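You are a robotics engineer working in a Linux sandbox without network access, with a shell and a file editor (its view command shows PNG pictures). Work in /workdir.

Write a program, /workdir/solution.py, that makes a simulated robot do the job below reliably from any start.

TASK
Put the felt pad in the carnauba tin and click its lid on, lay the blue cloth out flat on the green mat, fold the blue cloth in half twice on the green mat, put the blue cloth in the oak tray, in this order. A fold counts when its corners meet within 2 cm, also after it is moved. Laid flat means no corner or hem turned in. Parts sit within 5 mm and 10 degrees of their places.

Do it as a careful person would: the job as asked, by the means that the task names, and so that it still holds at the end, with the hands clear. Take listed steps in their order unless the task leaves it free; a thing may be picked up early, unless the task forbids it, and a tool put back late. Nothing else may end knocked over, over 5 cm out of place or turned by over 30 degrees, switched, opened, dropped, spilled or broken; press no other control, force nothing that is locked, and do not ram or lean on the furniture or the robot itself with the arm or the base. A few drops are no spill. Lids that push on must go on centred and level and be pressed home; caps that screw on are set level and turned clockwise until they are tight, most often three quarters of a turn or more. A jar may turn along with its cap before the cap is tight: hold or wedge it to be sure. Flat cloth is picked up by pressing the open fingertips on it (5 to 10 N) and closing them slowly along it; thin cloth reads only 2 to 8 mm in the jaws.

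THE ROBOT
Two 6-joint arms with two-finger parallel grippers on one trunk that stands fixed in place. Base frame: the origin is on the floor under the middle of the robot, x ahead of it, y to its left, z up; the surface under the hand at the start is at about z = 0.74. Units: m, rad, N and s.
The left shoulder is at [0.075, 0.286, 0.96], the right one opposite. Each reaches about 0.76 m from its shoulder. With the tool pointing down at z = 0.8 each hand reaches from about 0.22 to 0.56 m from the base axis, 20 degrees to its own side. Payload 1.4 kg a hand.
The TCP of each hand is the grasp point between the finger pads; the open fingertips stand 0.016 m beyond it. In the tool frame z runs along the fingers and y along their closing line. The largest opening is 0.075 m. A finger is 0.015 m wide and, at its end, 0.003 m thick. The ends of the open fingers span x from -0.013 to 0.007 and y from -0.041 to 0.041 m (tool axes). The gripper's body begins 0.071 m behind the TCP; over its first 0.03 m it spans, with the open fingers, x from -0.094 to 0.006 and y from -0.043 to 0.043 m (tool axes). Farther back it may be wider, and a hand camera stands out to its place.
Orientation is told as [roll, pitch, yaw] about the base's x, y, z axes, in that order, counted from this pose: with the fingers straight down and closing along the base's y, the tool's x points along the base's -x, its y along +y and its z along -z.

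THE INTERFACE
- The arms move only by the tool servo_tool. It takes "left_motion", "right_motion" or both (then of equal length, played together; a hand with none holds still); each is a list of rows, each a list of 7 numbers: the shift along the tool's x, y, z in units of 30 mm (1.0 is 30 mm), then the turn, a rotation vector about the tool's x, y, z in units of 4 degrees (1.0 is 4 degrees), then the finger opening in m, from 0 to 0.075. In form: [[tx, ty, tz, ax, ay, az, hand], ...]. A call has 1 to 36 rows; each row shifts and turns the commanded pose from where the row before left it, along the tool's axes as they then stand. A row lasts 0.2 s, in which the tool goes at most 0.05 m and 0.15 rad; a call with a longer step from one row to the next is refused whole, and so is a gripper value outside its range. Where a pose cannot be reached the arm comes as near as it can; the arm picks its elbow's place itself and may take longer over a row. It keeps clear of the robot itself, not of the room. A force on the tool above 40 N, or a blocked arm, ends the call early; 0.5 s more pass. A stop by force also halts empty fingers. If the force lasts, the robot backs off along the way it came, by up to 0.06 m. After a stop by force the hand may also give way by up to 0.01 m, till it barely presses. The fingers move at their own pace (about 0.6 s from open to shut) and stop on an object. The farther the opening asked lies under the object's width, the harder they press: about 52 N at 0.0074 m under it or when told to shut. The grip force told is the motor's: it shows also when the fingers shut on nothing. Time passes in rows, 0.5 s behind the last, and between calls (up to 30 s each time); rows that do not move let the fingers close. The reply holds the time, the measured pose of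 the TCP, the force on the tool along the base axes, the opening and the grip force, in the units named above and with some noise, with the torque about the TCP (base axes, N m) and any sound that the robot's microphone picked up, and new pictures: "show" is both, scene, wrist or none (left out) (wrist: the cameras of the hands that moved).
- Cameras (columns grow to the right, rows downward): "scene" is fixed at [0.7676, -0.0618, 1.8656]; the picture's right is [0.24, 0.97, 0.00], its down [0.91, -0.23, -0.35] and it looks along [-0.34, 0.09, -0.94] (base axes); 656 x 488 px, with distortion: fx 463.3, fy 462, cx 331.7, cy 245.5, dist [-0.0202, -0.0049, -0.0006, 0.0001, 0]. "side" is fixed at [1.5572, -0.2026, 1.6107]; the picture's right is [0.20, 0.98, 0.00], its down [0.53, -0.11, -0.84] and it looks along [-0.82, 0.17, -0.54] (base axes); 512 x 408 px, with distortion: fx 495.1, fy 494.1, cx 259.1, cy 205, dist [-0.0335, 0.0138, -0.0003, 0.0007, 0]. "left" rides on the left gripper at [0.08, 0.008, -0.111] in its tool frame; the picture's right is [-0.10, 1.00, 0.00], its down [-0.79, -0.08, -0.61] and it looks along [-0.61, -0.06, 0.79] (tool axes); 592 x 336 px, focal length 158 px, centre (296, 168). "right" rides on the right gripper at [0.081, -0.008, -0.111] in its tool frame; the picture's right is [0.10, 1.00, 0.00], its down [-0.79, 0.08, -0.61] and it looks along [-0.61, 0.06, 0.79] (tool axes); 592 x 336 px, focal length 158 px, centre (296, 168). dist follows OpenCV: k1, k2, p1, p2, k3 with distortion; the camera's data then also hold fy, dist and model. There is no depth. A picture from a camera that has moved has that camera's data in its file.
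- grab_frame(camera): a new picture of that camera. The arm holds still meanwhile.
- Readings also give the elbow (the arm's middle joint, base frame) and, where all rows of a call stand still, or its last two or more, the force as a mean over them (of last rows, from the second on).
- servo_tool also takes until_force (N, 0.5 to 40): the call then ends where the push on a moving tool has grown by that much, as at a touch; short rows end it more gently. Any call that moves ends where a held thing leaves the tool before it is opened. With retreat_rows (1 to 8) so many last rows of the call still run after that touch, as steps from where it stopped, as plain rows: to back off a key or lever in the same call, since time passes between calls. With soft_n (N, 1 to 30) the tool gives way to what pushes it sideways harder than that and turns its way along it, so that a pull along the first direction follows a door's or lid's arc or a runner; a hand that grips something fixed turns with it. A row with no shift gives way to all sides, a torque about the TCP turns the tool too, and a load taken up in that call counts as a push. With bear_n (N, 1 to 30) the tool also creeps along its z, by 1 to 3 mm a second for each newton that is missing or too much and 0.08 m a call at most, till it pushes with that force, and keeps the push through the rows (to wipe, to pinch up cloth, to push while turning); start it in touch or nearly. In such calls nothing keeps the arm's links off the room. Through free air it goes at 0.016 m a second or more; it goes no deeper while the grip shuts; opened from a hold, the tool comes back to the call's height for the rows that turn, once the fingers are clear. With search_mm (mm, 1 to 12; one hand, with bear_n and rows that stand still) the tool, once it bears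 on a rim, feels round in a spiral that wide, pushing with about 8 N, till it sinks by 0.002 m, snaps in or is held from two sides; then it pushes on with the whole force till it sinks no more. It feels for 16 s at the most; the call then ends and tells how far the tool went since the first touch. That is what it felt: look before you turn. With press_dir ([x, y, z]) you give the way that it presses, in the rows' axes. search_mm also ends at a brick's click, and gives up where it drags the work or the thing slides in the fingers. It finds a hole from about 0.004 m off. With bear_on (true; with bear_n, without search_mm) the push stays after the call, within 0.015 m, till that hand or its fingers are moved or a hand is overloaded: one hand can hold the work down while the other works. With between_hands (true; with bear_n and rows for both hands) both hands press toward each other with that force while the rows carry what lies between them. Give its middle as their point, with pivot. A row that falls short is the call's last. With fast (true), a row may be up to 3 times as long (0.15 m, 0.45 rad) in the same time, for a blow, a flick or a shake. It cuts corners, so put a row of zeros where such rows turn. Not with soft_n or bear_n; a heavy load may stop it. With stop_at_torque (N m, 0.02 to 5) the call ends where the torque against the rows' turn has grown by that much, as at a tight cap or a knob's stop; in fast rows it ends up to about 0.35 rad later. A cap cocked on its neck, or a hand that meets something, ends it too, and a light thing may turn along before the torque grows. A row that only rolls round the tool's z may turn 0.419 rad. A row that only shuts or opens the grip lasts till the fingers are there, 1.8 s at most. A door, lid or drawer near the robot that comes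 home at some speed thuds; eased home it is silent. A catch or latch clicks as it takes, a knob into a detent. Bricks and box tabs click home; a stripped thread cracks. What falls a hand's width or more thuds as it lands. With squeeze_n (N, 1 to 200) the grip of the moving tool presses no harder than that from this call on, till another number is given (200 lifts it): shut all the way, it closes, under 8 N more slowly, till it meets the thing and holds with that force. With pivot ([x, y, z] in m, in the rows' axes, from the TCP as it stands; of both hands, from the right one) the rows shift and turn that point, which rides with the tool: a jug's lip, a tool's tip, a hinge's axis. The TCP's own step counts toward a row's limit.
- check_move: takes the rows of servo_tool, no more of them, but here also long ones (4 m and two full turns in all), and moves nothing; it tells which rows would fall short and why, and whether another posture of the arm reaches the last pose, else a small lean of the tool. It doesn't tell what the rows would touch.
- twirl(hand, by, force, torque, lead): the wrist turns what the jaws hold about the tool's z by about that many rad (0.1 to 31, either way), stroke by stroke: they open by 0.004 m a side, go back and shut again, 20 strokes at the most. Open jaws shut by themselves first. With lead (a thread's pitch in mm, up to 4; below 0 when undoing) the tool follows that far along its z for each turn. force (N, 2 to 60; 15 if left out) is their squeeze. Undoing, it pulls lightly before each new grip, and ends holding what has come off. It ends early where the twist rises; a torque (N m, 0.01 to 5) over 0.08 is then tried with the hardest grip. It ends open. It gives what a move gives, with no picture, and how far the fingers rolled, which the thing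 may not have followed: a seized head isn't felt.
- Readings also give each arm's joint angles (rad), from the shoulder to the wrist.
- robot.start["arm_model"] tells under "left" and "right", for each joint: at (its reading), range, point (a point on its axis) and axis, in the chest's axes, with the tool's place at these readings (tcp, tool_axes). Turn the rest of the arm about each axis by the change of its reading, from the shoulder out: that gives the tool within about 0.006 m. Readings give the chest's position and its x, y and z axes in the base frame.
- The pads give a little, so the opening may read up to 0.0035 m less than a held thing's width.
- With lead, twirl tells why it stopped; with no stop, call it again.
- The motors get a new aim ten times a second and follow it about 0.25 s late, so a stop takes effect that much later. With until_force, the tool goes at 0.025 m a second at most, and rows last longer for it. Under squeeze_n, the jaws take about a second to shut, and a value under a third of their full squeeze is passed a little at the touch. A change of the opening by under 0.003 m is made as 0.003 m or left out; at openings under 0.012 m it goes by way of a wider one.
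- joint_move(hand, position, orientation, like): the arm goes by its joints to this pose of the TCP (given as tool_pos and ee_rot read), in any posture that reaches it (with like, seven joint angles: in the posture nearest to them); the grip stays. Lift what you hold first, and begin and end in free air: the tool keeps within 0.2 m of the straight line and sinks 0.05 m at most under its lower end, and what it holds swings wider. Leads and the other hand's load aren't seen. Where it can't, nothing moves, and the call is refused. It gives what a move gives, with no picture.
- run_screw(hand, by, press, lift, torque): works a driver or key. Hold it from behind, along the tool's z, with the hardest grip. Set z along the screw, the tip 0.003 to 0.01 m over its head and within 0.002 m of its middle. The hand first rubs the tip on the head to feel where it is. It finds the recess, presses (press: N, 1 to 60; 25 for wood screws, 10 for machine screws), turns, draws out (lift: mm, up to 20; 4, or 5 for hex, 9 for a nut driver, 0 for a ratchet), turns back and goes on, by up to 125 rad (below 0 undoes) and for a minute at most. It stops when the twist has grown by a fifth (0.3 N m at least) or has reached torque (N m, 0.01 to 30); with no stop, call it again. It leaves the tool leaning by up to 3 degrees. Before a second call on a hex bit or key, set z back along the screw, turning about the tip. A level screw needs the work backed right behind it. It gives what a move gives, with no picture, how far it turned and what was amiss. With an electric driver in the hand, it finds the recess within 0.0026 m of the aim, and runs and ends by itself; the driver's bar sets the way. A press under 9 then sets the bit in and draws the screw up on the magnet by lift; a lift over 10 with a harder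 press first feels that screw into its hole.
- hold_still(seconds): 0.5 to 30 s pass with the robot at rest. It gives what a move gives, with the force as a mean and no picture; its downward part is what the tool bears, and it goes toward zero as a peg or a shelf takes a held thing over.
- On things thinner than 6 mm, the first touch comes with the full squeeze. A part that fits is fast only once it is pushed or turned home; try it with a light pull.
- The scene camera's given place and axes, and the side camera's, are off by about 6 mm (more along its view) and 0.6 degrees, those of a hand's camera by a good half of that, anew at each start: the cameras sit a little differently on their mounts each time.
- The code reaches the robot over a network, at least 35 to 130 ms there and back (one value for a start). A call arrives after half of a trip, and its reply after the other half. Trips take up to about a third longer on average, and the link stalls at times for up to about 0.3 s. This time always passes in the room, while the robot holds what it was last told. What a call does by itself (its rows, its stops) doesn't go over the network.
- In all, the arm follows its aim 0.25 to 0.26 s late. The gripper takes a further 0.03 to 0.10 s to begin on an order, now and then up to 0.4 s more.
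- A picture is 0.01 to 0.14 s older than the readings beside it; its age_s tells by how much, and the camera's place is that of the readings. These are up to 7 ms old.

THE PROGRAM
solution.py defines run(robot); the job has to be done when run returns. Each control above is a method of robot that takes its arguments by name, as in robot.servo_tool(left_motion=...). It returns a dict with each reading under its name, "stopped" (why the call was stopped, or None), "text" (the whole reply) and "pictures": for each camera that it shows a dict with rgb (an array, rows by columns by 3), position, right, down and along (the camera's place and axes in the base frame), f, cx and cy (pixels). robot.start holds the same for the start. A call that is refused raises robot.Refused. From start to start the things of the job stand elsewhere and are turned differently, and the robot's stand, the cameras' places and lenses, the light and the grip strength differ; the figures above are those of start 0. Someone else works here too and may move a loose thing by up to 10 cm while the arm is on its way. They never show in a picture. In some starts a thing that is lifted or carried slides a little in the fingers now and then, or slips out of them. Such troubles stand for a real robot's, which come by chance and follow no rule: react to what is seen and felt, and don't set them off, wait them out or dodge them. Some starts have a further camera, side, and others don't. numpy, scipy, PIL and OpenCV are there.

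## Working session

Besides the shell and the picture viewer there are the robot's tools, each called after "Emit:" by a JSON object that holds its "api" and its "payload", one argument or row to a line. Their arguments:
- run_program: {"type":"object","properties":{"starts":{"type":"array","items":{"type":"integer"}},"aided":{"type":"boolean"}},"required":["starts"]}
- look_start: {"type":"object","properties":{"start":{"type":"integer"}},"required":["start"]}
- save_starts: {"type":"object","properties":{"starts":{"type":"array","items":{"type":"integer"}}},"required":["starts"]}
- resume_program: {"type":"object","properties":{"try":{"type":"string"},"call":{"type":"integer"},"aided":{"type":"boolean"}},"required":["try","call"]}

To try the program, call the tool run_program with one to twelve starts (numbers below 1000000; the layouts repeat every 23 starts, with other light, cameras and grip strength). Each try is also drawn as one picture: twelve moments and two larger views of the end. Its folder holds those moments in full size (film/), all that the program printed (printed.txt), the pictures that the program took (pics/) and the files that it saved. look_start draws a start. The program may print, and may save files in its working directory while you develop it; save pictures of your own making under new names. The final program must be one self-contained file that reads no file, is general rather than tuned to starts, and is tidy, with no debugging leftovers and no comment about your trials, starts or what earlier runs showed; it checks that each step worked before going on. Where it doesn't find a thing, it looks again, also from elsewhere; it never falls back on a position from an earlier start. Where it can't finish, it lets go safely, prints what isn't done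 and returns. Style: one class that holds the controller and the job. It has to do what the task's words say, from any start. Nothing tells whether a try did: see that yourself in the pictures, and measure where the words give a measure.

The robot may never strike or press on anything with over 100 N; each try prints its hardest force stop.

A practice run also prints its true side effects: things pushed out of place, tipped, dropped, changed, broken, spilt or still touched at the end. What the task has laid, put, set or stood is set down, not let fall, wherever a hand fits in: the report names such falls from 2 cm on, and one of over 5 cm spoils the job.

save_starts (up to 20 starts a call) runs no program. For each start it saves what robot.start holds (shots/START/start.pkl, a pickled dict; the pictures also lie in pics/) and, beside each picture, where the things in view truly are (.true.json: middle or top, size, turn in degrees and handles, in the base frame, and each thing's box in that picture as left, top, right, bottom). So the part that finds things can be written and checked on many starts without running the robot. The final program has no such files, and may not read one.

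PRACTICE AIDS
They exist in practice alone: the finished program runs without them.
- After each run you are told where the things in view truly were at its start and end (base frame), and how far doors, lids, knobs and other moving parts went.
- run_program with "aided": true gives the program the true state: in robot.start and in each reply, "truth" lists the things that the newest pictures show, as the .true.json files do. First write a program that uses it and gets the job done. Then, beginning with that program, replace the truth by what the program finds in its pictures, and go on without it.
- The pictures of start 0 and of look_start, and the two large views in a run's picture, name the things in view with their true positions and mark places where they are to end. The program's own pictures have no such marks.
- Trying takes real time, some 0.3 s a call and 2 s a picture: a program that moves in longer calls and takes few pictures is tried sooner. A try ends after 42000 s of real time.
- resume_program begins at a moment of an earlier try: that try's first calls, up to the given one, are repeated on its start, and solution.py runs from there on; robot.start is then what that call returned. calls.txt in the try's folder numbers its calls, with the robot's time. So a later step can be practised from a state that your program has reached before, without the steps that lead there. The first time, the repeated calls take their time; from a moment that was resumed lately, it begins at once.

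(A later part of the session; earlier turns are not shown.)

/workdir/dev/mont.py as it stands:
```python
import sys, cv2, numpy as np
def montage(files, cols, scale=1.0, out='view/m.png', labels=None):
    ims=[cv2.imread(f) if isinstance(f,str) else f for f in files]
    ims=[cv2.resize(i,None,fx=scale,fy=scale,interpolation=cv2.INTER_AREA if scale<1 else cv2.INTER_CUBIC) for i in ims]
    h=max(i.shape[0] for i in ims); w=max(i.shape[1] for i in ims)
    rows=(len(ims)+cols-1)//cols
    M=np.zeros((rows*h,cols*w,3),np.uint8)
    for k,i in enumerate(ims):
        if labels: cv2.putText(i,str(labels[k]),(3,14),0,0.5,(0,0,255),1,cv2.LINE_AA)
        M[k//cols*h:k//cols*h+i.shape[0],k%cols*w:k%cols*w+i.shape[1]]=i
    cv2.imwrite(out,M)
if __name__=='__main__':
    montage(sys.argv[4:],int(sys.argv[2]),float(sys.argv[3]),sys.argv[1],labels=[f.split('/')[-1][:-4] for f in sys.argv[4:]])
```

Emit:
{"api": "run_program", "payload": {
  "starts": [324,325,326,327,328,329,330,331,332,333,334,335]
}}

```text
start 324: the program ran to its end; ended at 5215 s after 2779 calls; force stops 0; side effects: none; picture: runs/220_start324/film.png
truly, at the start (base frame, m): felt pad middle [0.4, -0.486, 0.757], turned -152.0 degrees; carnauba tin lid middle [0.28, -0.398, 0.765], turned 118.0 degrees; blue cloth middle [0.445, 0.202, 0.76], its own corners [[0.408, 0.255, 0.741], [0.347, 0.184, 0.757], [0.532, 0.161, 0.741], [0.526, 0.308, 0.741]], 24% lying open; green mat top [0.42, -0.18, 0.74], turned -90.0 degrees; oak tray top [0.393, -0.515, 0.748], turned -152.0 degrees; oak tray middle [0.373, -0.478, 0.756], turned -152.0 degrees; carnauba wax tin middle [0.364, -0.354, 0.769], turned -152.0 degrees
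truly, at the end (base frame, m): felt pad middle [0.368, -0.356, 0.777], turned -135.0 degrees; carnauba tin lid middle [0.367, -0.356, 0.787], turned 132.0 degrees; blue cloth middle [0.524, -0.093, 0.746], its own corners [[0.623, -0.043, 0.752], [0.597, -0.027, 0.743], [0.605, -0.031, 0.744], [0.604, -0.034, 0.768]], 27% lying open; green mat top [0.42, -0.18, 0.74], turned -90.0 degrees; oak tray top [0.395, -0.518, 0.748], turned -152.0 degrees; oak tray middle [0.376, -0.481, 0.756], turned -152.0 degrees; carnauba wax tin middle [0.367, -0.356, 0.769], turned -153.0 degrees
Laying the cloth out again after 501 s: the corners of the cloth do not meet.
Laying the cloth out again after 1028 s: the corners of the cloth do not meet.
Laying the cloth out again after 1795 s: the first fold is crooked.
Laying the cloth out again after 2270 s: the corners of the cloth do not meet.
Laying the cloth out again after 3170 s: the corners of the cloth do not meet.
Laying the cloth out again after 3460 s: the first fold is crooked.
Laying the cloth out again after 3837 s: the corners of the cloth do not meet.
Stopped: the corners of the cloth do not meet. Not done: cloth flat, folded twice and in the tray.

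start 325: the program ran to its end; ended at 799 s after 463 calls; force stops 0; side effects: none; picture: runs/220_start325/film.png
truly, at the start (base frame, m): felt pad middle [0.401, -0.523, 0.757], turned -14.0 degrees; carnauba tin lid middle [0.432, -0.669, 0.765], turned -104.0 degrees; blue cloth middle [0.461, 0.138, 0.758], its own corners [[0.41, 0.177, 0.741], [0.369, 0.083, 0.746], [0.565, 0.102, 0.741], [0.507, 0.263, 0.741]], 27% lying open; green mat top [0.42, -0.18, 0.74], turned -90.0 degrees; oak tray top [0.426, -0.506, 0.748], turned -14.0 degrees; carnauba wax tin middle [0.34, -0.646, 0.769], turned -14.0 degrees; oak tray middle [0.416, -0.547, 0.756], turned -14.0 degrees
truly, at the end (base frame, m): felt pad middle [0.349, -0.649, 0.777], turned -31.0 degrees; carnauba tin lid middle [0.347, -0.649, 0.787], turned -82.0 degrees; blue cloth middle [0.443, -0.505, 0.754], its own corners [[0.4, -0.428, 0.774], [0.4, -0.407, 0.749], [0.396, -0.407, 0.757], [0.413, -0.403, 0.75]], 25% lying open; green mat top [0.42, -0.18, 0.74], turned -90.0 degrees; oak tray top [0.434, -0.51, 0.748], turned -15.0 degrees; carnauba wax tin middle [0.347, -0.649, 0.769], turned -11.0 degrees; oak tray middle [0.424, -0.551, 0.756], turned -15.0 degrees
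Laying the cloth out again after 469 s: the first fold is crooked.

start 326: the program ran to its end; ended at 2346 s after 1228 calls; force stops 0; side effects: none; picture: runs/220_start326/film.png
truly, at the start (base frame, m): felt pad middle [0.512, -0.299, 0.757], turned 146.0 degrees; carnauba tin lid middle [0.533, -0.151, 0.765], turned 56.0 degrees; blue cloth middle [0.575, 0.292, 0.76], its own corners [[0.563, 0.361, 0.741], [0.483, 0.311, 0.752], [0.651, 0.264, 0.742], [0.685, 0.324, 0.741]], 22% lying open; green mat top [0.52, -0.03, 0.74], turned -90.0 degrees; oak tray top [0.484, -0.306, 0.748], turned 146.0 degrees; oak tray middle [0.507, -0.271, 0.756], turned 146.0 degrees
truly, at the end (base frame, m): felt pad middle [0.628, -0.217, 0.777], turned 154.0 degrees; carnauba tin lid middle [0.628, -0.216, 0.787], turned 45.0 degrees; blue cloth middle [0.492, -0.31, 0.752], its own corners [[0.465, -0.203, 0.758], [0.471, -0.21, 0.767], [0.464, -0.213, 0.766], [0.464, -0.203, 0.757]], 26% lying open; green mat top [0.52, -0.03, 0.74], turned -90.0 degrees; oak tray top [0.492, -0.309, 0.748], turned 143.0 degrees
Laying the cloth out again after 534 s: the corners of the cloth do not meet.

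start 327: the program ran to its end; ended at 615 s after 366 calls; force stops 0; side effects: none; picture: runs/220_start327/film.png
truly, at the start (base frame, m): felt pad middle [0.456, -0.479, 0.757], turned -21.0 degrees; carnauba tin lid middle [0.469, -0.628, 0.765], turned -111.0 degrees; blue cloth middle [0.556, 0.204, 0.76], its own corners [[0.527, 0.264, 0.741], [0.475, 0.183, 0.753], [0.625, 0.195, 0.741], [0.6, 0.32, 0.741]], 22% lying open; green mat top [0.52, -0.13, 0.74], turned -90.0 degrees; oak tray top [0.483, -0.466, 0.748], turned -21.0 degrees; carnauba wax tin middle [0.38, -0.594, 0.769], turned -21.0 degrees; oak tray middle [0.468, -0.505, 0.756], turned -21.0 degrees
truly, at the end (base frame, m): felt pad middle [0.388, -0.597, 0.777], turned -21.0 degrees; carnauba tin lid middle [0.387, -0.595, 0.787], turned -72.0 degrees; blue cloth middle [0.489, -0.473, 0.753], its own corners [[0.443, -0.376, 0.749], [0.448, -0.389, 0.759], [0.45, -0.365, 0.768], [0.45, -0.383, 0.774]], 26% lying open; green mat top [0.52, -0.13, 0.74], turned -90.0 degrees; oak tray top [0.488, -0.468, 0.748], turned -21.0 degrees; carnauba wax tin middle [0.387, -0.595, 0.769], turned -10.0 degrees; oak tray middle [0.473, -0.507, 0.756], turned -21.0 degrees

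start 328: the program ran to its end; ended at 594 s after 382 calls; force stops 0; side effects: none; picture: runs/220_start328/film.png
truly, at the start (base frame, m): felt pad middle [0.442, -0.314, 0.757], turned 86.0 degrees; carnauba tin lid middle [0.579, -0.257, 0.765], turned -4.0 degrees; blue cloth middle [0.55, 0.362, 0.76], its own corners [[0.511, 0.409, 0.741], [0.453, 0.322, 0.748], [0.643, 0.351, 0.741], [0.58, 0.49, 0.741]], 23% lying open; green mat top [0.47, 0.02, 0.74], turned -90.0 degrees; oak tray top [0.421, -0.293, 0.748], turned 86.0 degrees; oak tray middle [0.463, -0.295, 0.756], turned 86.0 degrees; carnauba wax tin middle [0.574, -0.352, 0.769], turned 86.0 degrees
truly, at the end (base frame, m): felt pad middle [0.557, -0.361, 0.777], turned 84.0 degrees; carnauba tin lid middle [0.557, -0.364, 0.787], turned -15.0 degrees; blue cloth middle [0.405, -0.302, 0.752], its own corners [[0.478, -0.23, 0.758], [0.483, -0.223, 0.749], [0.484, -0.222, 0.756], [0.489, -0.234, 0.76]], 25% lying open; green mat top [0.47, 0.02, 0.74], turned -90.0 degrees; oak tray top [0.406, -0.301, 0.748], turned 85.0 degrees; oak tray middle [0.448, -0.304, 0.756], turned 85.0 degrees

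start 329: the program ran to its end; ended at 3117 s after 1646 calls; force stops 0; side effects: none; picture: runs/220_start329/film.png
truly, at the start (base frame, m): felt pad middle [0.443, -0.473, 0.757], turned 91.0 degrees; carnauba tin lid middle [0.576, -0.406, 0.765], turned 1.0 degrees; blue cloth middle [0.496, 0.241, 0.758], its own corners [[0.444, 0.27, 0.741], [0.416, 0.173, 0.75], [0.589, 0.243, 0.743], [0.544, 0.37, 0.741]], 26% lying open; green mat top [0.47, -0.08, 0.74], turned -90.0 degrees; oak tray top [0.421, -0.454, 0.748], turned 91.0 degrees; oak tray middle [0.463, -0.453, 0.756], turned 91.0 degrees; carnauba wax tin middle [0.578, -0.501, 0.769], turned 91.0 degrees
truly, at the end (base frame, m): felt pad middle [0.574, -0.5, 0.777], turned 90.0 degrees; carnauba tin lid middle [0.574, -0.497, 0.787], turned -9.0 degrees; blue cloth middle [0.413, -0.446, 0.754], its own corners [[0.474, -0.361, 0.779], [0.462, -0.361, 0.749], [0.478, -0.376, 0.754], [0.486, -0.353, 0.749]], 27% lying open; green mat top [0.47, -0.08, 0.74], turned -90.0 degrees; oak tray top [0.415, -0.45, 0.748], turned 91.0 degrees; oak tray middle [0.457, -0.449, 0.756], turned 91.0 degrees
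Laying the cloth out again after 506 s: the first fold is crooked.
Laying the cloth out again after 725 s: the first fold is crooked.
Laying the cloth out again after 1094 s: the corners of the cloth do not meet.
Laying the cloth out again after 1482 s: the first fold is crooked.
Laying the cloth out again after 1982 s: the corners of the cloth do not meet.
Laying the cloth out again after 2523 s: the corners of the cloth do not meet.

start 330: the program ran to its end; ended at 516 s after 297 calls; force stops 0; side effects: none; picture: runs/220_start330/film.png
truly, at the start (base frame, m): felt pad middle [0.447, -0.412, 0.757], turned -5.0 degrees; carnauba tin lid middle [0.499, -0.552, 0.765], turned -95.0 degrees; blue cloth middle [0.511, 0.252, 0.758], its own corners [[0.465, 0.295, 0.741], [0.431, 0.206, 0.763], [0.603, 0.267, 0.741], [0.583, 0.37, 0.741]], 25% lying open; green mat top [0.47, -0.03, 0.74], turned -90.0 degrees; oak tray top [0.469, -0.392, 0.748], turned -5.0 degrees; carnauba wax tin middle [0.405, -0.543, 0.769], turned -5.0 degrees; oak tray middle [0.465, -0.434, 0.756], turned -5.0 degrees
truly, at the end (base frame, m): felt pad middle [0.414, -0.543, 0.777], turned -21.0 degrees; carnauba tin lid middle [0.412, -0.544, 0.787], turned -73.0 degrees; blue cloth middle [0.478, -0.384, 0.753], its own corners [[0.404, -0.303, 0.756], [0.402, -0.304, 0.755], [0.411, -0.305, 0.762], [0.413, -0.297, 0.756]], 25% lying open; green mat top [0.47, -0.03, 0.74], turned -90.0 degrees; oak tray top [0.476, -0.393, 0.748], turned -6.0 degrees; carnauba wax tin middle [0.412, -0.544, 0.769], turned -3.0 degrees; oak tray middle [0.472, -0.435, 0.756], turned -6.0 degrees

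start 331: the program ran to its end; ended at 2057 s after 1124 calls; force stops 0; side effects: none; picture: runs/220_start331/film.png
truly, at the start (base frame, m): felt pad middle [0.369, -0.44, 0.757], turned 125.0 degrees; carnauba tin lid middle [0.442, -0.31, 0.765], turned 34.0 degrees; blue cloth middle [0.417, 0.241, 0.757], its own corners [[0.367, 0.282, 0.741], [0.336, 0.194, 0.741], [0.512, 0.245, 0.741], [0.515, 0.334, 0.741]], 27% lying open; green mat top [0.42, -0.13, 0.74], turned -90.0 degrees; oak tray top [0.339, -0.436, 0.748], turned 125.0 degrees; oak tray middle [0.374, -0.412, 0.756], turned 125.0 degrees; carnauba wax tin middle [0.496, -0.389, 0.769], turned 125.0 degrees
truly, at the end (base frame, m): felt pad middle [0.502, -0.394, 0.777], turned 139.0 degrees; carnauba tin lid middle [0.502, -0.394, 0.787], turned 24.0 degrees; blue cloth middle [0.35, -0.448, 0.753], its own corners [[0.376, -0.344, 0.754], [0.383, -0.343, 0.758], [0.371, -0.348, 0.763], [0.381, -0.341, 0.749]], 23% lying open; green mat top [0.42, -0.13, 0.74], turned -90.0 degrees; oak tray top [0.343, -0.44, 0.748], turned 124.0 degrees; oak tray middle [0.378, -0.416, 0.756], turned 124.0 degrees; carnauba wax tin middle [0.502, -0.394, 0.769], turned 125.0 degrees
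Laying the cloth out again after 875 s: the first fold is crooked.
Laying the cloth out again after 1242 s: the first fold is crooked.
Laying the cloth out again after 1529 s: the first fold is crooked.
Laying the cloth out again after 1719 s: the first fold is crooked.

start 332: the program ran to its end; ended at 4879 s after 2694 calls; force stops 0; side effects: none; picture: runs/220_start332/film.png
truly, at the start (base frame, m): felt pad middle [0.414, -0.396, 0.757], turned 37.0 degrees; carnauba tin lid middle [0.546, -0.465, 0.765], turned -53.0 degrees; blue cloth middle [0.516, 0.184, 0.759], its own corners [[0.48, 0.238, 0.741], [0.416, 0.174, 0.743], [0.593, 0.182, 0.741], [0.618, 0.275, 0.741]], 23% lying open; green mat top [0.47, -0.13, 0.74], turned -90.0 degrees; oak tray top [0.417, -0.366, 0.748], turned 37.0 degrees; carnauba wax tin middle [0.47, -0.521, 0.769], turned 37.0 degrees; oak tray middle [0.442, -0.4, 0.756], turned 37.0 degrees
truly, at the end (base frame, m): felt pad middle [0.473, -0.53, 0.777], turned 26.0 degrees; carnauba tin lid middle [0.472, -0.53, 0.787], turned -63.0 degrees; blue cloth middle [0.562, -0.049, 0.746], its own corners [[0.635, 0.046, 0.753], [0.639, 0.029, 0.747], [0.64, 0.024, 0.741], [0.544, -0.075, 0.759]], 26% lying open; green mat top [0.47, -0.13, 0.74], turned -90.0 degrees; oak tray top [0.419, -0.374, 0.748], turned 36.0 degrees; carnauba wax tin middle [0.472, -0.53, 0.769], turned 40.0 degrees; oak tray middle [0.444, -0.408, 0.756], turned 36.0 degrees
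Laying the cloth out again after 554 s: the corners of the cloth do not meet.
Laying the cloth out again after 851 s: the first fold is crooked.
Laying the cloth out again after 1165 s: the corners of the cloth do not meet.
Laying the cloth out again after 1927 s: the corners of the cloth do not meet.
Laying the cloth out again after 2138 s: the first fold is crooked.
Laying the cloth out again after 2398 s: the corners of the cloth do not meet.
Laying the cloth out again after 2531 s: a place lies out of reach.
Laying the cloth out again after 3514 s: the corners of the cloth do not meet.
Laying the cloth out again after 4109 s: the corners of the cloth do not meet.
Stopped: the corners of the cloth do not meet. Not done: cloth flat, folded twice and in the tray.

start 333: the program ran to its end; ended at 1464 s after 862 calls; force stops 0; side effects: none; picture: runs/220_start333/film.png
truly, at the start (base frame, m): felt pad middle [0.442, -0.253, 0.757], turned 67.0 degrees; carnauba tin lid middle [0.59, -0.246, 0.765], turned -23.0 degrees; blue cloth middle [0.518, 0.39, 0.757], its own corners [[0.458, 0.41, 0.741], [0.441, 0.318, 0.75], [0.608, 0.396, 0.741], [0.552, 0.52, 0.745]], 24% lying open; green mat top [0.47, 0.02, 0.74], turned -90.0 degrees; oak tray top [0.429, -0.226, 0.748], turned 67.0 degrees; oak tray middle [0.468, -0.242, 0.756], turned 67.0 degrees; carnauba wax tin middle [0.553, -0.333, 0.769], turned 67.0 degrees
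truly, at the end (base frame, m): felt pad middle [0.556, -0.331, 0.777], turned 57.0 degrees; carnauba tin lid middle [0.556, -0.332, 0.787], turned -34.0 degrees; blue cloth middle [0.433, -0.218, 0.752], its own corners [[0.391, -0.115, 0.754], [0.389, -0.116, 0.749], [0.386, -0.123, 0.762], [0.392, -0.119, 0.764]], 26% lying open; green mat top [0.47, 0.02, 0.74], turned -90.0 degrees; oak tray top [0.432, -0.223, 0.748], turned 66.0 degrees
Laying the cloth out again after 542 s: the corners of the cloth do not meet.
Laying the cloth out again after 1028 s: the corners of the cloth do not meet.

start 334: the program ran to its end; ended at 4069 s after 2180 calls; force stops 0; side effects: none; picture: runs/220_start334/film.png
truly, at the start (base frame, m): felt pad middle [0.382, -0.345, 0.757], turned 147.0 degrees; carnauba tin lid middle [0.4, -0.197, 0.765], turned 57.0 degrees; blue cloth middle [0.4, 0.231, 0.76], its own corners [[0.376, 0.287, 0.741], [0.306, 0.224, 0.741], [0.427, 0.244, 0.786], [0.46, 0.341, 0.741]], 21% lying open; green mat top [0.42, -0.08, 0.74], turned -90.0 degrees; oak tray top [0.353, -0.352, 0.748], turned 147.0 degrees; oak tray middle [0.376, -0.317, 0.756], turned 147.0 degrees; carnauba wax tin middle [0.48, -0.248, 0.769], turned 147.0 degrees
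truly, at the end (base frame, m): felt pad middle [0.48, -0.252, 0.777], turned 158.0 degrees; carnauba tin lid middle [0.479, -0.252, 0.787], turned 46.0 degrees; blue cloth middle [0.359, -0.355, 0.754], its own corners [[0.35, -0.25, 0.767], [0.348, -0.257, 0.763], [0.344, -0.248, 0.753], [0.341, -0.249, 0.752]], 25% lying open; green mat top [0.42, -0.08, 0.74], turned -90.0 degrees; oak tray top [0.352, -0.355, 0.748], turned 147.0 degrees; oak tray middle [0.375, -0.32, 0.756], turned 147.0 degrees
Laying the cloth out again after 1014 s: the first fold is crooked.
Laying the cloth out again after 1349 s: the corners of the cloth do not meet.
Laying the cloth out again after 1826 s: the first fold is crooked.
Laying the cloth out again after 2086 s: the first fold is crooked.
Laying the cloth out again after 2460 s: the corners of the cloth do not meet.
Laying the cloth out again after 2949 s: the corners of the cloth do not meet.
Laying the cloth out again after 3319 s: the first fold is crooked.
Laying the cloth out again after 3549 s: the first fold is crooked.

start 335: the program ran to its end; ended at 1669 s after 885 calls; force stops 0; side effects: none; picture: runs/220_start335/film.png
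truly, at the start (base frame, m): felt pad middle [0.328, -0.411, 0.757], turned -20.0 degrees; carnauba tin lid middle [0.343, -0.559, 0.765], turned -110.0 degrees; blue cloth middle [0.406, 0.218, 0.76], its own corners [[0.371, 0.271, 0.741], [0.316, 0.19, 0.751], [0.481, 0.223, 0.741], [0.467, 0.327, 0.741]], 22% lying open; green mat top [0.42, -0.13, 0.74], turned -90.0 degrees; oak tray top [0.354, -0.397, 0.748], turned -20.0 degrees; carnauba wax tin middle [0.254, -0.526, 0.769], turned -20.0 degrees; oak tray middle [0.34, -0.436, 0.756], turned -20.0 degrees
truly, at the end (base frame, m): felt pad middle [0.27, -0.525, 0.777], turned -64.0 degrees; carnauba tin lid middle [0.27, -0.526, 0.787], turned -108.0 degrees; blue cloth middle [0.374, -0.384, 0.752], its own corners [[0.332, -0.283, 0.752], [0.331, -0.283, 0.75], [0.324, -0.291, 0.762], [0.329, -0.282, 0.757]], 24% lying open; green mat top [0.42, -0.13, 0.74], turned -90.0 degrees; oak tray top [0.361, -0.388, 0.748], turned -16.0 degrees; carnauba wax tin middle [0.27, -0.526, 0.769], turned -15.0 degrees; oak tray middle [0.349, -0.428, 0.756], turned -16.0 degrees
Laying the cloth out again after 658 s: the corners of the cloth do not meet.
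Laying the cloth out again after 1192 s: the corners of the cloth do not meet.
```

```bash
cd /workdir; cat dev/u2.py; cat dev/u3.py; cat dev/ua.py; cat dev/pv.py; ls runs/220_start325 runs/220_start325/pics | head -80
```

```text
import sys; sys.path.insert(0,'/workdir/dev')
from ua import *
for r in sorted(glob.glob(f'/workdir/runs/{sys.argv[1]}*')):
    r=os.path.basename(r); out=[r[-3:]+':']; W=[(num(p),p.split('_')[-1][0]) for p in pics(r) if p.endswith(('left.png','right.png'))]; last=0
    for n,j in scenes(r):
        w=''.join(c for k,c in W if last<k<n); dn=n-last; last=n
        try: o=j.see_cloth()
        except RuntimeError: out.append('?'); continue
        if len(out)==1 and spread_of(o)<.3 and n<130: continue
        m=[misshape(o,s) for s in ((CLOTH,CLOTH),(CLOTH/2,CLOTH),(CLOTH,CLOTH/2),(CLOTH/2,CLOTH/2))]
        w={'lrlr':'WAD','lrlrlr':'MID','lr':'Q','l':'C','r':'C'}.get(w,w)
        if not w and dn>17: w='a'
        out.append(w+('%d'%(m[0]*1000) if is_open(o) else 'HSF'[np.argmin(m[1:])]+'%d'%(min(m[1:])*1000) if min(m[1:])<.025 else '%d%%'%(100*spread_of(o))))
    print(*out)
import sys; sys.path.insert(0,'/workdir/dev')
from ua import *
from mont import montage
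L=[];N=[]
for r in sorted(glob.glob(f'/workdir/runs/{sys.argv[1]}*')):
    r=os.path.basename(r); last=None; pre=None; seen=False
    for n,j in scenes(r):
        if not hasattr(j,'tray'): j.tray=find_tray(j.look('scene'),j.mat)
        try: o=j.see_cloth()
        except RuntimeError: continue
        if misshape(o,(CLOTH,CLOTH/2))<.013: pre=four_corners(o)[0]; last=None; seen=False; continue
        if pre is None: continue
        if misshape(o,(CLOTH/2,CLOTH/2))>.03: pre=None; continue
        if last is None: t=find_tray(j.scene,j.mat); j.tray=j.tray if t is None else t
        c=four_corners(o)[0]; intray=beyond_tray(j.tray,c.mean(0))<0
        first=last is None; c=np.roll(c,-np.argmax(c@heading(np.pi/4 if first else last+.3)),axis=0); last=bearing(c[0]-c[2])
        if first or (intray and not seen):
            lv=level_at(j.tray,c.mean(0)); e=outer_corners(j.scene,corner_tip(c,0),lv+.004); neat,tp=top_corner(j.scene,c,lv+.008); fr=np.r_[c[0],last-np.pi/4]
            a=max(length(e[0]-e[1])-.003,*length(e-tp)); seen=intray
            if first: print('\n'+r[-3:],n,'miss',S(into_frame(np.r_[pre[2],fr[2]],tp)),'out',S(into_frame(np.r_[pre[2],fr[2]],c[0])),end=' ')
            print('T' if intray else 'M','back',S(into_frame(fr,tp)),'a%s n%.0f s%s'%(S(a),100*neat,S(side_lengths(c)[[3,0]]-CLOTH/2)),end=' | ')
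            L.append(top(j.scene,c.mean(0),.125,.25/169)[:170,:170]); N.append(r[-2:]+' %d'%n)
montage(L,9,1,labels=N)
import sys,glob,json,os; sys.path.insert(0,'/workdir/dev')
from harness import *
def S(x): return str((np.asarray(x)*1000).round().astype(int).tolist()).replace(' ','')
def num(p): return int(os.path.basename(p).split('_')[0])
def pics(r,cam='*'): return sorted(glob.glob(f'/workdir/runs/{r}/pics/*_{cam}.png'),key=num)
def load(p):
    q=json.load(open(p[:-3]+'json')); q['rgb']=cv2.imread(p)[:,:,::-1]; return q
class Fake:
    Refused=KeyError
    def grab_frame(s,camera): return {'pictures':{camera:load(s.p)}}
def scenes(r):
    j=Job.__new__(Job); j.robot=Fake(); j.gripper={}; j.tint={}; j.scene_error=np.zeros(6); j.mat=None; j.park=lambda *a:None; j.see_cloth=lambda:plain(j)
    for p in pics(r,'scene'):
        j.robot.p=p
        if num(p)==0: continue
        if j.mat is None:
            v=j.look('scene'); j.mat=find_mat(v); j.fit_scene_camera(v); j.spot=np.clip([0.44, 0], j.mat[:2] - 0.035, j.mat[:2] + 0.03); continue
        yield num(p),j

def plain(j):
    j.scene=j.look('scene'); o=cloth_outline(j.scene,j.mat)
    if o is None: raise RuntimeError
    return o
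import sys,glob,json,os; sys.path.insert(0,'/workdir/dev')
from harness import *
# pv.py cols size from to run : top views of an unaided run's scene pictures
cols,W,a,b=map(int,sys.argv[1:5]); T=[]
for r in sys.argv[5:]:
  for p in sorted(glob.glob(f'runs/{r}/pics/*_scene.png'),key=lambda p:int(os.path.basename(p).split('_')[0])):
    n=int(os.path.basename(p).split('_')[0])
    if not a<=n<=b: continue
    q=json.load(open(p[:-3]+'json')); v=dict(rgb=cv2.imread(p)[:,:,::-1].astype(np.float32),pose=camera_pose(q),focal=np.array([q['f'],q.get('fy') or q['f']]),centre=np.array([q['cx'],q['cy']]),dist=np.array(q.get('dist') or [0]*5,float))
    im=cv2.resize(top(v,[.5,0],.34,.002),(W,W),interpolation=cv2.INTER_AREA); cv2.putText(im,str(n),(3,14),0,.45,(0,0,255),1); T.append(im)
T+=[T[0]*0]*(-len(T)%cols); cv2.imwrite('view/m.png',np.vstack([np.hstack(T[i:i+cols]) for i in range(0,len(T),cols)]))
runs/220_start325:
calls.txt
film
film.png
pics
printed.txt
solution.py

runs/220_start325/pics:
000_left.json
000_left.png
000_right.json
000_right.png
000_scene.json
000_scene.png
000_side.json
000_side.png
001_left.json
001_left.png
002_right.json
002_right.png
005_scene.json
005_scene.png
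008_left.json
008_left.png
009_right.json
009_right.png
011_left.json
011_left.png
012_right.json
012_right.png
015_left.json
015_left.png
016_right.json
016_right.png
018_left.json
018_left.png
019_right.json
019_right.png
022_left.json
022_left.png
023_right.json
023_right.png
026_scene.json
026_scene.png
027_scene.json
027_scene.png
029_right.json
029_right.png
032_scene.json
032_scene.png
034_right.json
034_right.png
044_right.json
044_right.png
052_right.json
052_right.png
055_scene.json
055_scene.png
057_right.json
057_right.png
066_right.json
066_right.png
085_right.json
085_right.png
088_scene.json
088_scene.png
101_scene.json
101_scene.png
102_scene.json
102_scene.png
135_scene.json
135_scene.png
163_scene.json
163_scene.png
191_scene.json
191_scene.png
202_scene.json
202_scene.png
215_scene.json
```

```bash
cd /workdir; cat src/42_cloth_vision.py
```

```text
# ---------------------------------------------------------------- the cloth in pictures

def cloth_outline(view, mat):
    """Places 2 mm apart round the cloth, anticlockwise; None if it does not show."""
    places = grid(mat[:2] + [0.0, 0.05], 0.6, 0.002)
    on_bench = into_frame(mat, places)[..., 0] > -MAT / 2 - 0.05
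    blue = on_bench & (from_above(view, "blue", places, TABLE + 0.003) > BLUE)
    mask = largest_patch(morph(morph(blue, cv2.MORPH_OPEN, 1), cv2.MORPH_CLOSE, 5))
    if mask.sum() < 1000:
        return None
    line = ndimage.gaussian_filter1d(outlines(mask)[0], 1.5, axis=0, mode="wrap")
    line = places[0, 0] + 0.002 * line[:, ::-1]
    along = np.cumsum(length(line - np.roll(line, 1, axis=0)))
    steps = np.arange(0, along[-1], 0.002)
    return np.stack([np.interp(steps, along, part, period=along[-1]) for part in line.T], axis=-1)


def cut_off(view, outline):
    """Which places of an outline lie at the edge of what the picture shows."""
    around = outline + 0.006 * unit(outline - outline.mean(axis=0))
    return np.isnan(from_above(view, "blue", around[None], TABLE + 0.003))[0]


def spread_of(outline):
    """The share of the cloth's area that its outline covers."""
    return cv2.contourArea(outline.astype(np.float32)) / CLOTH ** 2


def tips_of(outline):
    """Where the outline juts out: place, inner angle and the way inward."""
    ahead = unit(np.roll(outline, -20, axis=0) - np.roll(outline, -4, axis=0))
    behind = unit(np.roll(outline, 20, axis=0) - np.roll(outline, 4, axis=0))
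    angles = (bearing(behind) - bearing(ahead)) % (2 * np.pi)
    chords = length(np.roll(outline, -14, axis=0) - np.roll(outline, 14, axis=0))
    sharpest = (chords == ndimage.minimum_filter1d(chords, 21, mode="wrap")) & (angles < 2.6)
    return [Tip(outline[index], angles[index], heading(bearing(ahead[index]) + angles[index] / 2))
            for index in np.flatnonzero(sharpest)]


def near_any(tip, places):
    return any(length(tip.place - place) < 0.06 for place in places)


def pairs_of(outline, spent):
    """Pairs of tips for the two hands, first those that are most like neighbouring corners.

    Tips at places that are spent count less. Each pair tells whether the cloth lies beyond it.
    """
    pairs = []
    for left, right in permutations(tips_of(outline), 2):
        hem, bulge = left.place - right.place, aside(left.place, right.place, outline)
        if abs(bearing(hem) - np.pi / 2) < 1.3 and 0.18 < length(hem) < 1.12 * CLOTH:
            flaws = (abs(length(hem) - CLOTH) + min(bulge.max(), -bulge.min()) + 0.01 * (bulge.mean() < 0)
                     + 0.04 * (abs(left.angle - np.pi / 2) + abs(right.angle - np.pi / 2))
                     + 0.02 * (near_any(left, spent) + near_any(right, spent)) ** 3)
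            pairs.append((flaws, {"left": left, "right": right}, bulge.mean() > 0))
    limit = 0.3 if spread_of(outline) > 0.6 else 0.19
    return [(tips, beyond) for flaws, tips, beyond in sorted(pairs, key=lambda pair: pair[0]) if flaws < limit]


def four_corners(outline):
    """Corners of the four straight sides that fit the outline, and how far it strays from them."""
    box = cv2.boxPoints(cv2.minAreaRect(outline.astype(np.float32) * 1000)) / 1000
    corners = box[np.argsort(bearing(box - box.mean(axis=0)))].astype(float)
    corners = np.roll(corners, -np.argmax([unit(second - first)[0] for first, second in sides_of(corners)]), axis=0)
    for _ in range(3):
        gaps = abs(np.array([aside(first, second, outline) for first, second in sides_of(corners)]))
        lines = []
        for side in range(4):
            points = outline[gaps.argmin(axis=0) == side].astype(np.float32) * 1000
            if len(points) < 10:
                return corners, CLOTH
            dx, dy, x, y = cv2.fitLine(points, cv2.DIST_L1, 0, 0.01, 0.01).ravel()
            lines.append([dy, -dx, (dx * y - dy * x) / 1000])
        crossings = np.cross(np.roll(lines, 1, axis=0), lines)
        if abs(crossings[:, 2]).min() < 0.5:
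            return corners, CLOTH
        corners = (crossings[:, :2] / crossings[:, 2:]).astype(float)
    return corners, max(gaps.min(axis=0).max(), 0.7 * length(outline[:, None] - corners).min(axis=0).max())


def corner_tip(corners, index):
    ways = unit(corners[[index - 1, (index + 1) % 4]] - corners[index])
    return Tip(corners[index], np.pi / 2, unit(ways.sum(axis=0)))


def side_middle(view, first, second):
    """The middle of a side of the cloth: at the woven stripe next to halfway, where one shows."""
    middle, along = (first + second) / 2, unit(second - first)
    steps, depths = np.arange(-0.024, 0.0241, 0.001), np.linspace(0.008, 0.03, 12)
    places = middle + steps[:, None, None] * along + depths[:, None] * heading(bearing(along) + np.pi / 2)
    light = sample(view["rgb"][..., 0], project(view, at_height(places, TABLE + 0.004))).mean(axis=1)
    light = ndimage.gaussian_filter1d(light, 2)
    return middle + steps[light.argmax()] * along * (light.max() > 1.15 * np.median(light))


def halving_line(view, corners):
    """A tip for each hand at the middles of the left and right sides, such that the hands face each other."""
    right, left = side_middle(view, *corners[:2]), side_middle(view, *corners[2:])
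    across = unit(right - left)
    return {"left": Tip(left, np.pi, across, bearing(across)), "right": Tip(right, np.pi, -across, bearing(-across))}


def outer_corners(view, tip, height, fan=0.5):
    """The two of the cloth's own corners that lie farthest to either side of a tip of several layers."""
    places = grid(tip.place, 0.07, 0.001)
    mask = largest_patch(morph(from_above(view, "blue", places, height) > 0.7 * BLUE, cv2.MORPH_CLOSE, 3))
    if not mask.any():
        raise RuntimeError("the corner of the cloth was not found")
    ways = heading(bearing(-tip.inward) + np.array([-fan, fan]))
    return places[mask][(places[mask] @ ways.T).argmax(axis=0)]


def between_corners(view, corners, hand):
    """The place halfway between the two corners on a hand's side, as its camera shows them."""
    tips = [corner_tip(corners, index) for index in ((2, 3) if hand == "left" else (0, 1))]
    return np.mean([outer_corners(view, tip, TABLE + 0.003) for tip in tips], axis=(0, 1))


def top_corner(view, corners, height):
    """How well the stripes on the folded cloth match a flat quarter of it, and where they put its own corner."""
    stripes = np.exp(-((abs(np.arange(-0.068, 0.069, 0.002)) - CLOTH / 12) / 0.003) ** 2).astype(np.float32)
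    fits = []
    for angle in bearing(corners[0] - corners[2]) - np.pi / 4 + np.linspace(-0.2, 0.2, 17):
        frame = np.r_[corners.mean(axis=0), angle]
        places = at_height(from_frame(frame, grid([0, 0], 0.094, 0.002)), height)
        light = np.nan_to_num(sample(view["rgb"][..., 0], project(view, places)))
        scores = cv2.matchTemplate(cv2.morphologyEx(light, cv2.MORPH_TOPHAT, disc(3)),
                                   np.maximum.outer(stripes, stripes), cv2.TM_CCOEFF_NORMED)
        shift = 0.002 * np.array(np.unravel_index(scores.argmax(), scores.shape)) - 0.026
        fits.append((scores.max(), from_frame(frame, shift + CLOTH / 4 - 0.006)))
    return max(fits, key=lambda fit: fit[0])


def shortfalls(outline):
    """How far the outline stays short of each of its four corners."""
    return length(outline[:, None] - four_corners(outline)[0]).min(axis=0)


def dents_of(outline):
    """How far the right, far, left and near hem stray from straight, away from the corners."""
    corners = four_corners(outline)[0]
    hems = outline[length(outline[:, None] - corners).min(axis=1) > 0.02 + 1.5 * shortfalls(outline).max()]
    gaps = abs(np.array([aside(first, second, hems) for first, second in sides_of(corners)]))
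    return np.max(gaps * (gaps == gaps.min(axis=0)), axis=1, initial=0)


def shear_of(corners):
    """How far the near side of a parallelogram is offset along the far one."""
    return (length(corners[3] - corners[1]) - length(corners[2] - corners[0])) / np.sqrt(2)


def is_open(outline):
    """Whether all four sides of the cloth show, whatever its corners do."""
    return spread_of(outline) > 0.78 and abs(side_lengths(four_corners(outline)[0]) - CLOTH).max() < 0.05


def misshape(outline, size):
    """How far an outline is from a rectangle of this size along x and y."""
    corners, stray = four_corners(outline)
    return max(stray, abs(side_lengths(corners) - np.tile(size, 2)).max() / 2)
```

```bash
cd /workdir; (time python3 dev/u2.py 220 > view/u2.txt 2>&1) 2>&1 | grep real & (time python3 dev/u3.py 220 > view/u3.txt 2>&1) 2>&1 | grep real; wait; cat view/u2.txt view/u3.txt
```

```text
real	1m50.863s
real	1m55.283s
324: a52% a12 8 7 C5 MIDH4 S4 rlrlrF8 F9 F8 F11 F11 a15% 45% a78% a26 C22 C21 a82% a8 5 7 C6 MIDH6 S4 rlrlrF6 F6 F8 F6 F6 30% a41% a49% a51% a33% a46% a40% a48% a20% a29% a41% a18 17 12 C7 6 6 Q7 5 5 5 Q79% 79% a35% a60% a12 10 8 9 7 6 6 5 WADH7 S4 rlrlrF5 F5 F6 F13 F13 a27% a62% a24 C20 C24 a25 C25 a73% a20 C14 C13 6 6 C9 a10 7 a81% a13 7 6 Q5 6 7 5 WADH3 S3 rlrlrF6 F6 F6 F8 F8 a29% a33% a42% a12 12 4 4 4 WAD22 23 15 7 6 6 Q9 8 4 4 4 WADH3 S2 rlrlrF7 F7 F9 F6 F6 14% F18 a14% 29% a41% a54% a57% 28% a34% a45% a46% 25% a42% a67% a38% a29% a47% a24 C20 C20 C13 C11 C14 C14 a13 C8 11 6 6 6 Q6 5 8 6 6 C6 WADH5 S4 rlrlrF9 F9 F9
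325: a29% a44% a19 19 18 13 11 C5 a10 5 4 WAD23 23 18 6 Q4 5 3 WADH6 S6 rlrlrF9 F9 F8 F7 F9 F9 F8
326: aH24 a55% a79% a14 5 3 MIDH4 S4 rlrlrF13 F12 F15 aF11 F12 26% a38% aH22 a43% H22 a15 C13 a24 C17 C12 10 C12 11 11 11 a22 C24 C87% a72% a69% a71% a73% a47% 22% a33% a43% 26% a38% a69% a15 C14 C14 C14 a15 C10 8 6 C6 Q5 5 6 7 10 C9 a82% a18 8 5 Q5 7 4 5 5 WADH7 S8 rlrlrF4 F4 F5 F4 F4 F4
327: rrrrrrr19% 18% 18% 32% a48% a17 C11 6 8 C5 MIDH4 S4 rlrlrF5 F5 F5 F6 F9 F9 F8
328: a33% a45% a73% a10 3 4 MIDH7 S7 rlrlrF6 F6 F6 F10 F10 F9 F9
329: a28% a27% a45% a71% a16 C12 C10 7 6 4 5 WAD82% 82% a9 6 5 Q8 7 4 3 3 WAD78% 78% a11 C10 8 5 6 5 Q5 5 4 WADH6 S7 rlrlrF10 F10 17% 39% a48% a9 6 4 4 4 Q6 9 3 4 4 WAD77% 77% a33 C36 a23 85% a8 7 5 Q11 9 3 4 3 WADH8 S10 rlrlrF8 F8 F9 F10 F10 39% a63% a86% a9 8 8 7 7 C5 Q8 5 4 WADH7 S8 rllrlrF17 F17 F15 F12 F12 32% a31% a65% a15 10 10 C7 7 8 11 9 7 7 7 6 WADH13 S9 rlrlrF12 F12 F12 aF10 F10 F9
330: a30% a79% a10 4 MIDH6 S7 rlrlrF7 F7 F6 F6 F6 F6 F6
331: a30% a44% a63% 63% 63% a20 C20 8 7 C7 a9 8 9 C9 a10 8 8 C9 a22 17 14 17 16 a8 5 4 Q8 4 5 Q84% 83% a33% a38% a36% a75% a17 9 7 6 Q7 6 6 Q84% 84% a10 9 C7 a8 4 4 Q4 8 5 5 WAD84% 84% a8 6 6 C5 Q10 7 4 Q82% 82% a8 4 4 Q5 5 2 WADH6 S6 rlrlrF5 F5 F5 F9 F9 F8
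332: a38% a79% 81% a10 C5 4 3 Q3 6 3 WADH7 S6 rlrlrF7 F7 F7 F7 F7 aF18 aF22 40% a77% a19 5 6 4 MID78% 78% a7 6 6 Q9 7 5 5 4 WADH4 S3 rlrlrF11 F11 aF21 a30% a40% a33% a51% a32% a59% 27% a76% a84% 81% a12 C10 7 6 Q4 4 4 WADH6 S6 rlrlrF4 F4 F4 F13 F13 a29% a48% a11 C9 7 6 5 WAD23 23 9 5 Q10 7 4 5 4 WADH3 S2 rlrlrF16 F16 aF15 a16% a32% 31% 36% a34 C37 31 C35 a18 C20 17 C19 a21 C20 C17 C20 20 C17 16 19 17 a16 C15 15 19 16 18 C19 a10 7 8 8 C8 8 a83% a15 6 MIDH8 S9 rlrlrF5 F5 F5 F13 F13 35% a64% a32% 33% a42% a19 C8 7 8 6 8 C8 12 10 6 7 6 C6 MIDH4 S4 rlrlrF6 F6 aF16 a28% a34% a40% a14 C16 C15 a12 10 C10 12 a80% a15 10 C6 4 5 4 Q6 7 6 WADH10 S5 rlrlrF8 F8 F8 F8
333: a44% a40% a35% a52% a22 C17 9 4 MIDH6 S6 rlrlrF5 F5 16% a35% a57% a18 6 4 3 4 Q6 9 6 WADH7 S6 rlrlrF6 F6 F7 F7 F14 F14 a19% a50% a70% a8 7 4 MIDH5 S6 rlrlrF4 F4 F4 F5 F3 F3 F3
334: a26% a43% a72% a87% a20 C16 a83% a11 C9 8 8 8 8 C9 a8 10 C10 8 8 8 a24 C84% a23 24 25 84% 81% a13 7 8 C5 MID83% 83% a11 7 7 C4 Q9 5 5 5 6 WADH7 S6 rlrlrF14 F14 F24 a31% a50% a17 C17 C16 a21 C21 7 7 7 5 Q7 5 7 6 6 Q84% 84% a13 10 8 4 6 Q7 6 4 6 6 WAD80% 80% a24 6 7 7 7 C4 Q4 7 4 5 4 WADH7 S4 rlrlrF9 F9 36% a16 C8 5 8 8 8 C5 Q6 6 6 6 6 WADH5 S3 rlrlrF16 F15 CF18 12% C12% C13% a34% a45% a47% a68% a14 C7 5 7 5 5 MID80% 80% a10 7 10 8 8 C6 Q8 7 7 WAD80% 80% a9 8 7 C7 a12 7 7 C6 Q7 6 4 5 5 WADH7 S8 rlrlrF10 F10 CF10 12% C12% CF6
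335: a34% a54% a71% 72% a10 4 6 Q5 4 4 4 4 WADH6 S7 rlrlrF5 F5 F6 F6 F10 F10 aF11 21% a37% a21 C18 C9 C6 6 5 Q6 6 6 WADH7 S6 rlrlrF6 F6 F5 F5 F9 F9 27% a44% aH23 a7 6 6 6 5 MIDH8 S8 rlrlrF6 F6 F5 F5 F8 F8 F8

324 311 miss [-13,3] out [2,8] M back [-15,-5] a15 n70 s[5,-3] | T back [-19,-1] a17 n89 s[2,9] | 
324 597 miss [-16,6] out [-1,7] M back [-15,-1] a17 n89 s[12,2] | T back [-26,0] a26 n90 s[-4,3] | 
324 1253 miss [-19,-1] out [-6,8] M back [-13,-9] a15 n67 s[-6,0] | T back [-21,-8] a18 n88 s[-10,4] | 
324 1720 miss [-7,4] out [6,6] M back [-14,-1] a16 n89 s[11,7] | T back [-24,1] a24 n72 s[-2,-4] | 
324 2080 miss [-7,2] out [1,7] M back [-8,-4] a20 n79 s[13,-3] | T back [-15,0] a17 n83 s[-2,-6] | 
324 2814 miss [-7,-9] out [10,-6] M back [-17,-3] a29 n91 s[0,12] | 
325 468 miss [-16,-22] out [-8,-5] M back [-8,-17] a20 n78 s[-1,6] | T back [-7,-11] a15 n85 s[-1,2] | 
326 314 miss [-21,11] out [-7,14] M back [-15,-3] a20 n78 s[7,1] | T back [-14,-4] a18 n90 s[3,15] | 
326 1238 miss [1,4] out [6,6] M back [-5,-2] a8 n90 s[-9,1] | T back [-5,-3] a7 n91 s[-3,0] | 
327 366 miss [-7,0] out [0,8] M back [-7,-7] a11 n82 s[3,2] | T back [-7,11] a17 n85 s[-19,-3] | 
328 377 miss [-7,-5] out [4,1] M back [-11,-6] a16 n92 s[-11,1] | T back [-7,-11] a13 n86 s[-6,-4] | 
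329 642 miss [39,-26] out [31,-19] M back [8,-6] a17 n56 s[7,1] | 
329 1076 miss [-15,6] out [-17,22] M back [2,-16] a17 n84 s[6,-2] | T back [-6,-18] a19 n80 s[0,-9] | 
329 1354 miss [-14,19] out [-6,17] M back [-8,2] a15 n82 s[10,-2] | T back [-18,2] a18 n89 s[3,12] | 
329 1652 miss [1,10] out [6,15] M back [-5,-5] a9 n82 s[4,7] | T back [-7,-6] a9 n89 s[7,-4] | 
330 296 miss [0,-11] out [9,-6] M back [-9,-5] a11 n86 s[-15,-3] | T back [4,-3] a19 n85 s[-12,-9] | 
331 1131 miss [-19,5] out [-5,7] M back [-14,-2] a17 n92 s[-7,5] | T back [-8,5] a11 n88 s[-18,-3] | 
332 333 miss [-4,-18] out [10,-14] M back [-14,-4] a14 n88 s[-4,9] | T back [-16,-9] a16 n88 s[-4,6] | 
332 699 miss [-13,11] out [2,6] M back [-15,5] a35 n66 s[5,-6] | 
332 1091 miss [12,-13] out [28,-12] M back [-16,0] a19 n84 s[-10,0] | T back [-30,1] a33 n85 s[-13,12] | 
332 1380 miss [-15,28] out [4,29] M back [-19,-1] a30 n91 s[34,8] | 
332 1963 miss [3,6] out [13,8] M back [-10,-3] a11 n89 s[-2,1] | T back [-18,-4] a21 n86 s[-6,4] | 
332 2316 miss [-2,-5] out [8,-5] M back [-10,0] a23 n90 s[2,4] | 
332 2718 miss [1,-11] out [2,12] M back [-1,-24] a29 n66 s[11,-4] | 
333 374 miss [-4,-5] out [9,-1] M back [-13,-5] a23 n87 s[-7,0] | 
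333 624 miss [-21,-25] out [-9,-20] M back [-12,-5] a19 n75 s[-14,0] | T back [5,-5] a20 n79 s[-18,-4] | 
333 866 miss [-4,-2] out [8,2] M back [-12,-4] a10 n96 s[9,6] | T back [-7,-7] a10 n92 s[-8,-2] | 
334 772 miss [-11,-8] out [7,-3] M back [-19,-5] a31 n89 s[6,13] | 
334 1366 miss [2,-15] out [-8,-10] M back [10,-5] a20 n48 s[-1,-1] | 
334 1599 miss [-15,7] out [-3,1] M back [-11,6] a14 n64 s[9,-1] | T back [-25,-7] a43 n61 s[-1,9] | 
334 2180 miss [-11,-9] out [-7,0] M back [-4,-9] a18 n83 s[5,-4] | T back [-7,-4] a26 n85 s[-4,4] | 
335 366 miss [-19,9] out [-9,13] M back [-10,-3] a7 n91 s[-1,5] | T back [1,-16] a17 n61 s[-8,-5] | 
335 644 miss [-15,-2] out [-19,0] M back [4,-2] a8 n71 s[-3,-14] | T back [-7,-7] a24 n86 s[-4,8] | 
335 889 miss [-5,5] out [5,6] M back [-9,0] a11 n92 s[-4,4] | T back [0,2] a4 n93 s[-6,-12] | 
```

```bash
cd /workdir; cp view/m.png view/m220.png; grep -n "^SKEW\|^UNFURLING" dev/job_batch1.py; (python3 dev/u3.py 218 > view/u3_218.txt 2>&1 &) ; ls -t dev | head -24; ls runs | tail -90 | tr '\n' ' '; for r in 205 208 210 212 214 216; do f=$(ls -d runs/${r}* | head -1); grep -H "^SKEW\|^UNFURLING" $f/solution.py | cut -c1-120; done
```

```text
46:UNFURLING = np.array([[0.007, -0.01], [0.004, 0.003]])  # how far a let-go end falls ahead and outward: left, right
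47:SKEW = 0.002 * np.array([[0, -1], [0, 1], [0, 1], [0, -1]])  # gives the outer layer its longer way round the fold
job_batch3.py
e.py
u9.py
u8.py
ua.py
X.npy
t19.py
u7.py
u6.py
u5.py
t18.py
u4.py
t17.py
G.pkl
t16.py
t15.py
F.pkl
t14.py
job_batch2.py
t13.py
t12.py
u3.py
u2.py
t11.py
198_start1 198_start11 198_start13 198_start14 198_start16 198_start19 198_start3 198_start4 198_start5 198_start6 198_start8 199_start14 200_start14 201_start12 201_start15 201_start17 201_start18 201_start2 201_start20 201_start21 201_start22 201_start4 201_start5 201_start7 201_start9 202_start7 203_start7 204_start230 204_start231 204_start233 204_start235 204_start236 204_start238 204_start240 204_start241 204_start243 204_start244 204_start246 204_start249 205_start230 206_start230 207_start230 208_start230 209_start230 210_start230 211_start230 212_start231 213_start231 214_start230 215_start230 216_start231 217_start300 217_start301 217_start302 217_start303 217_start304 217_start305 217_start306 217_start307 217_start308 217_start309 217_start310 217_start311 218_start312 218_start313 218_start314 218_start315 218_start316 218_start317 218_start318 218_start319 218_start320 218_start321 218_start322 218_start323 219_start301 219_start311 219_start315 220_start324 220_start325 220_start326 220_start327 220_start328 220_start329 220_start330 220_start331 220_start332 220_start333 220_start334 220_start335 
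```

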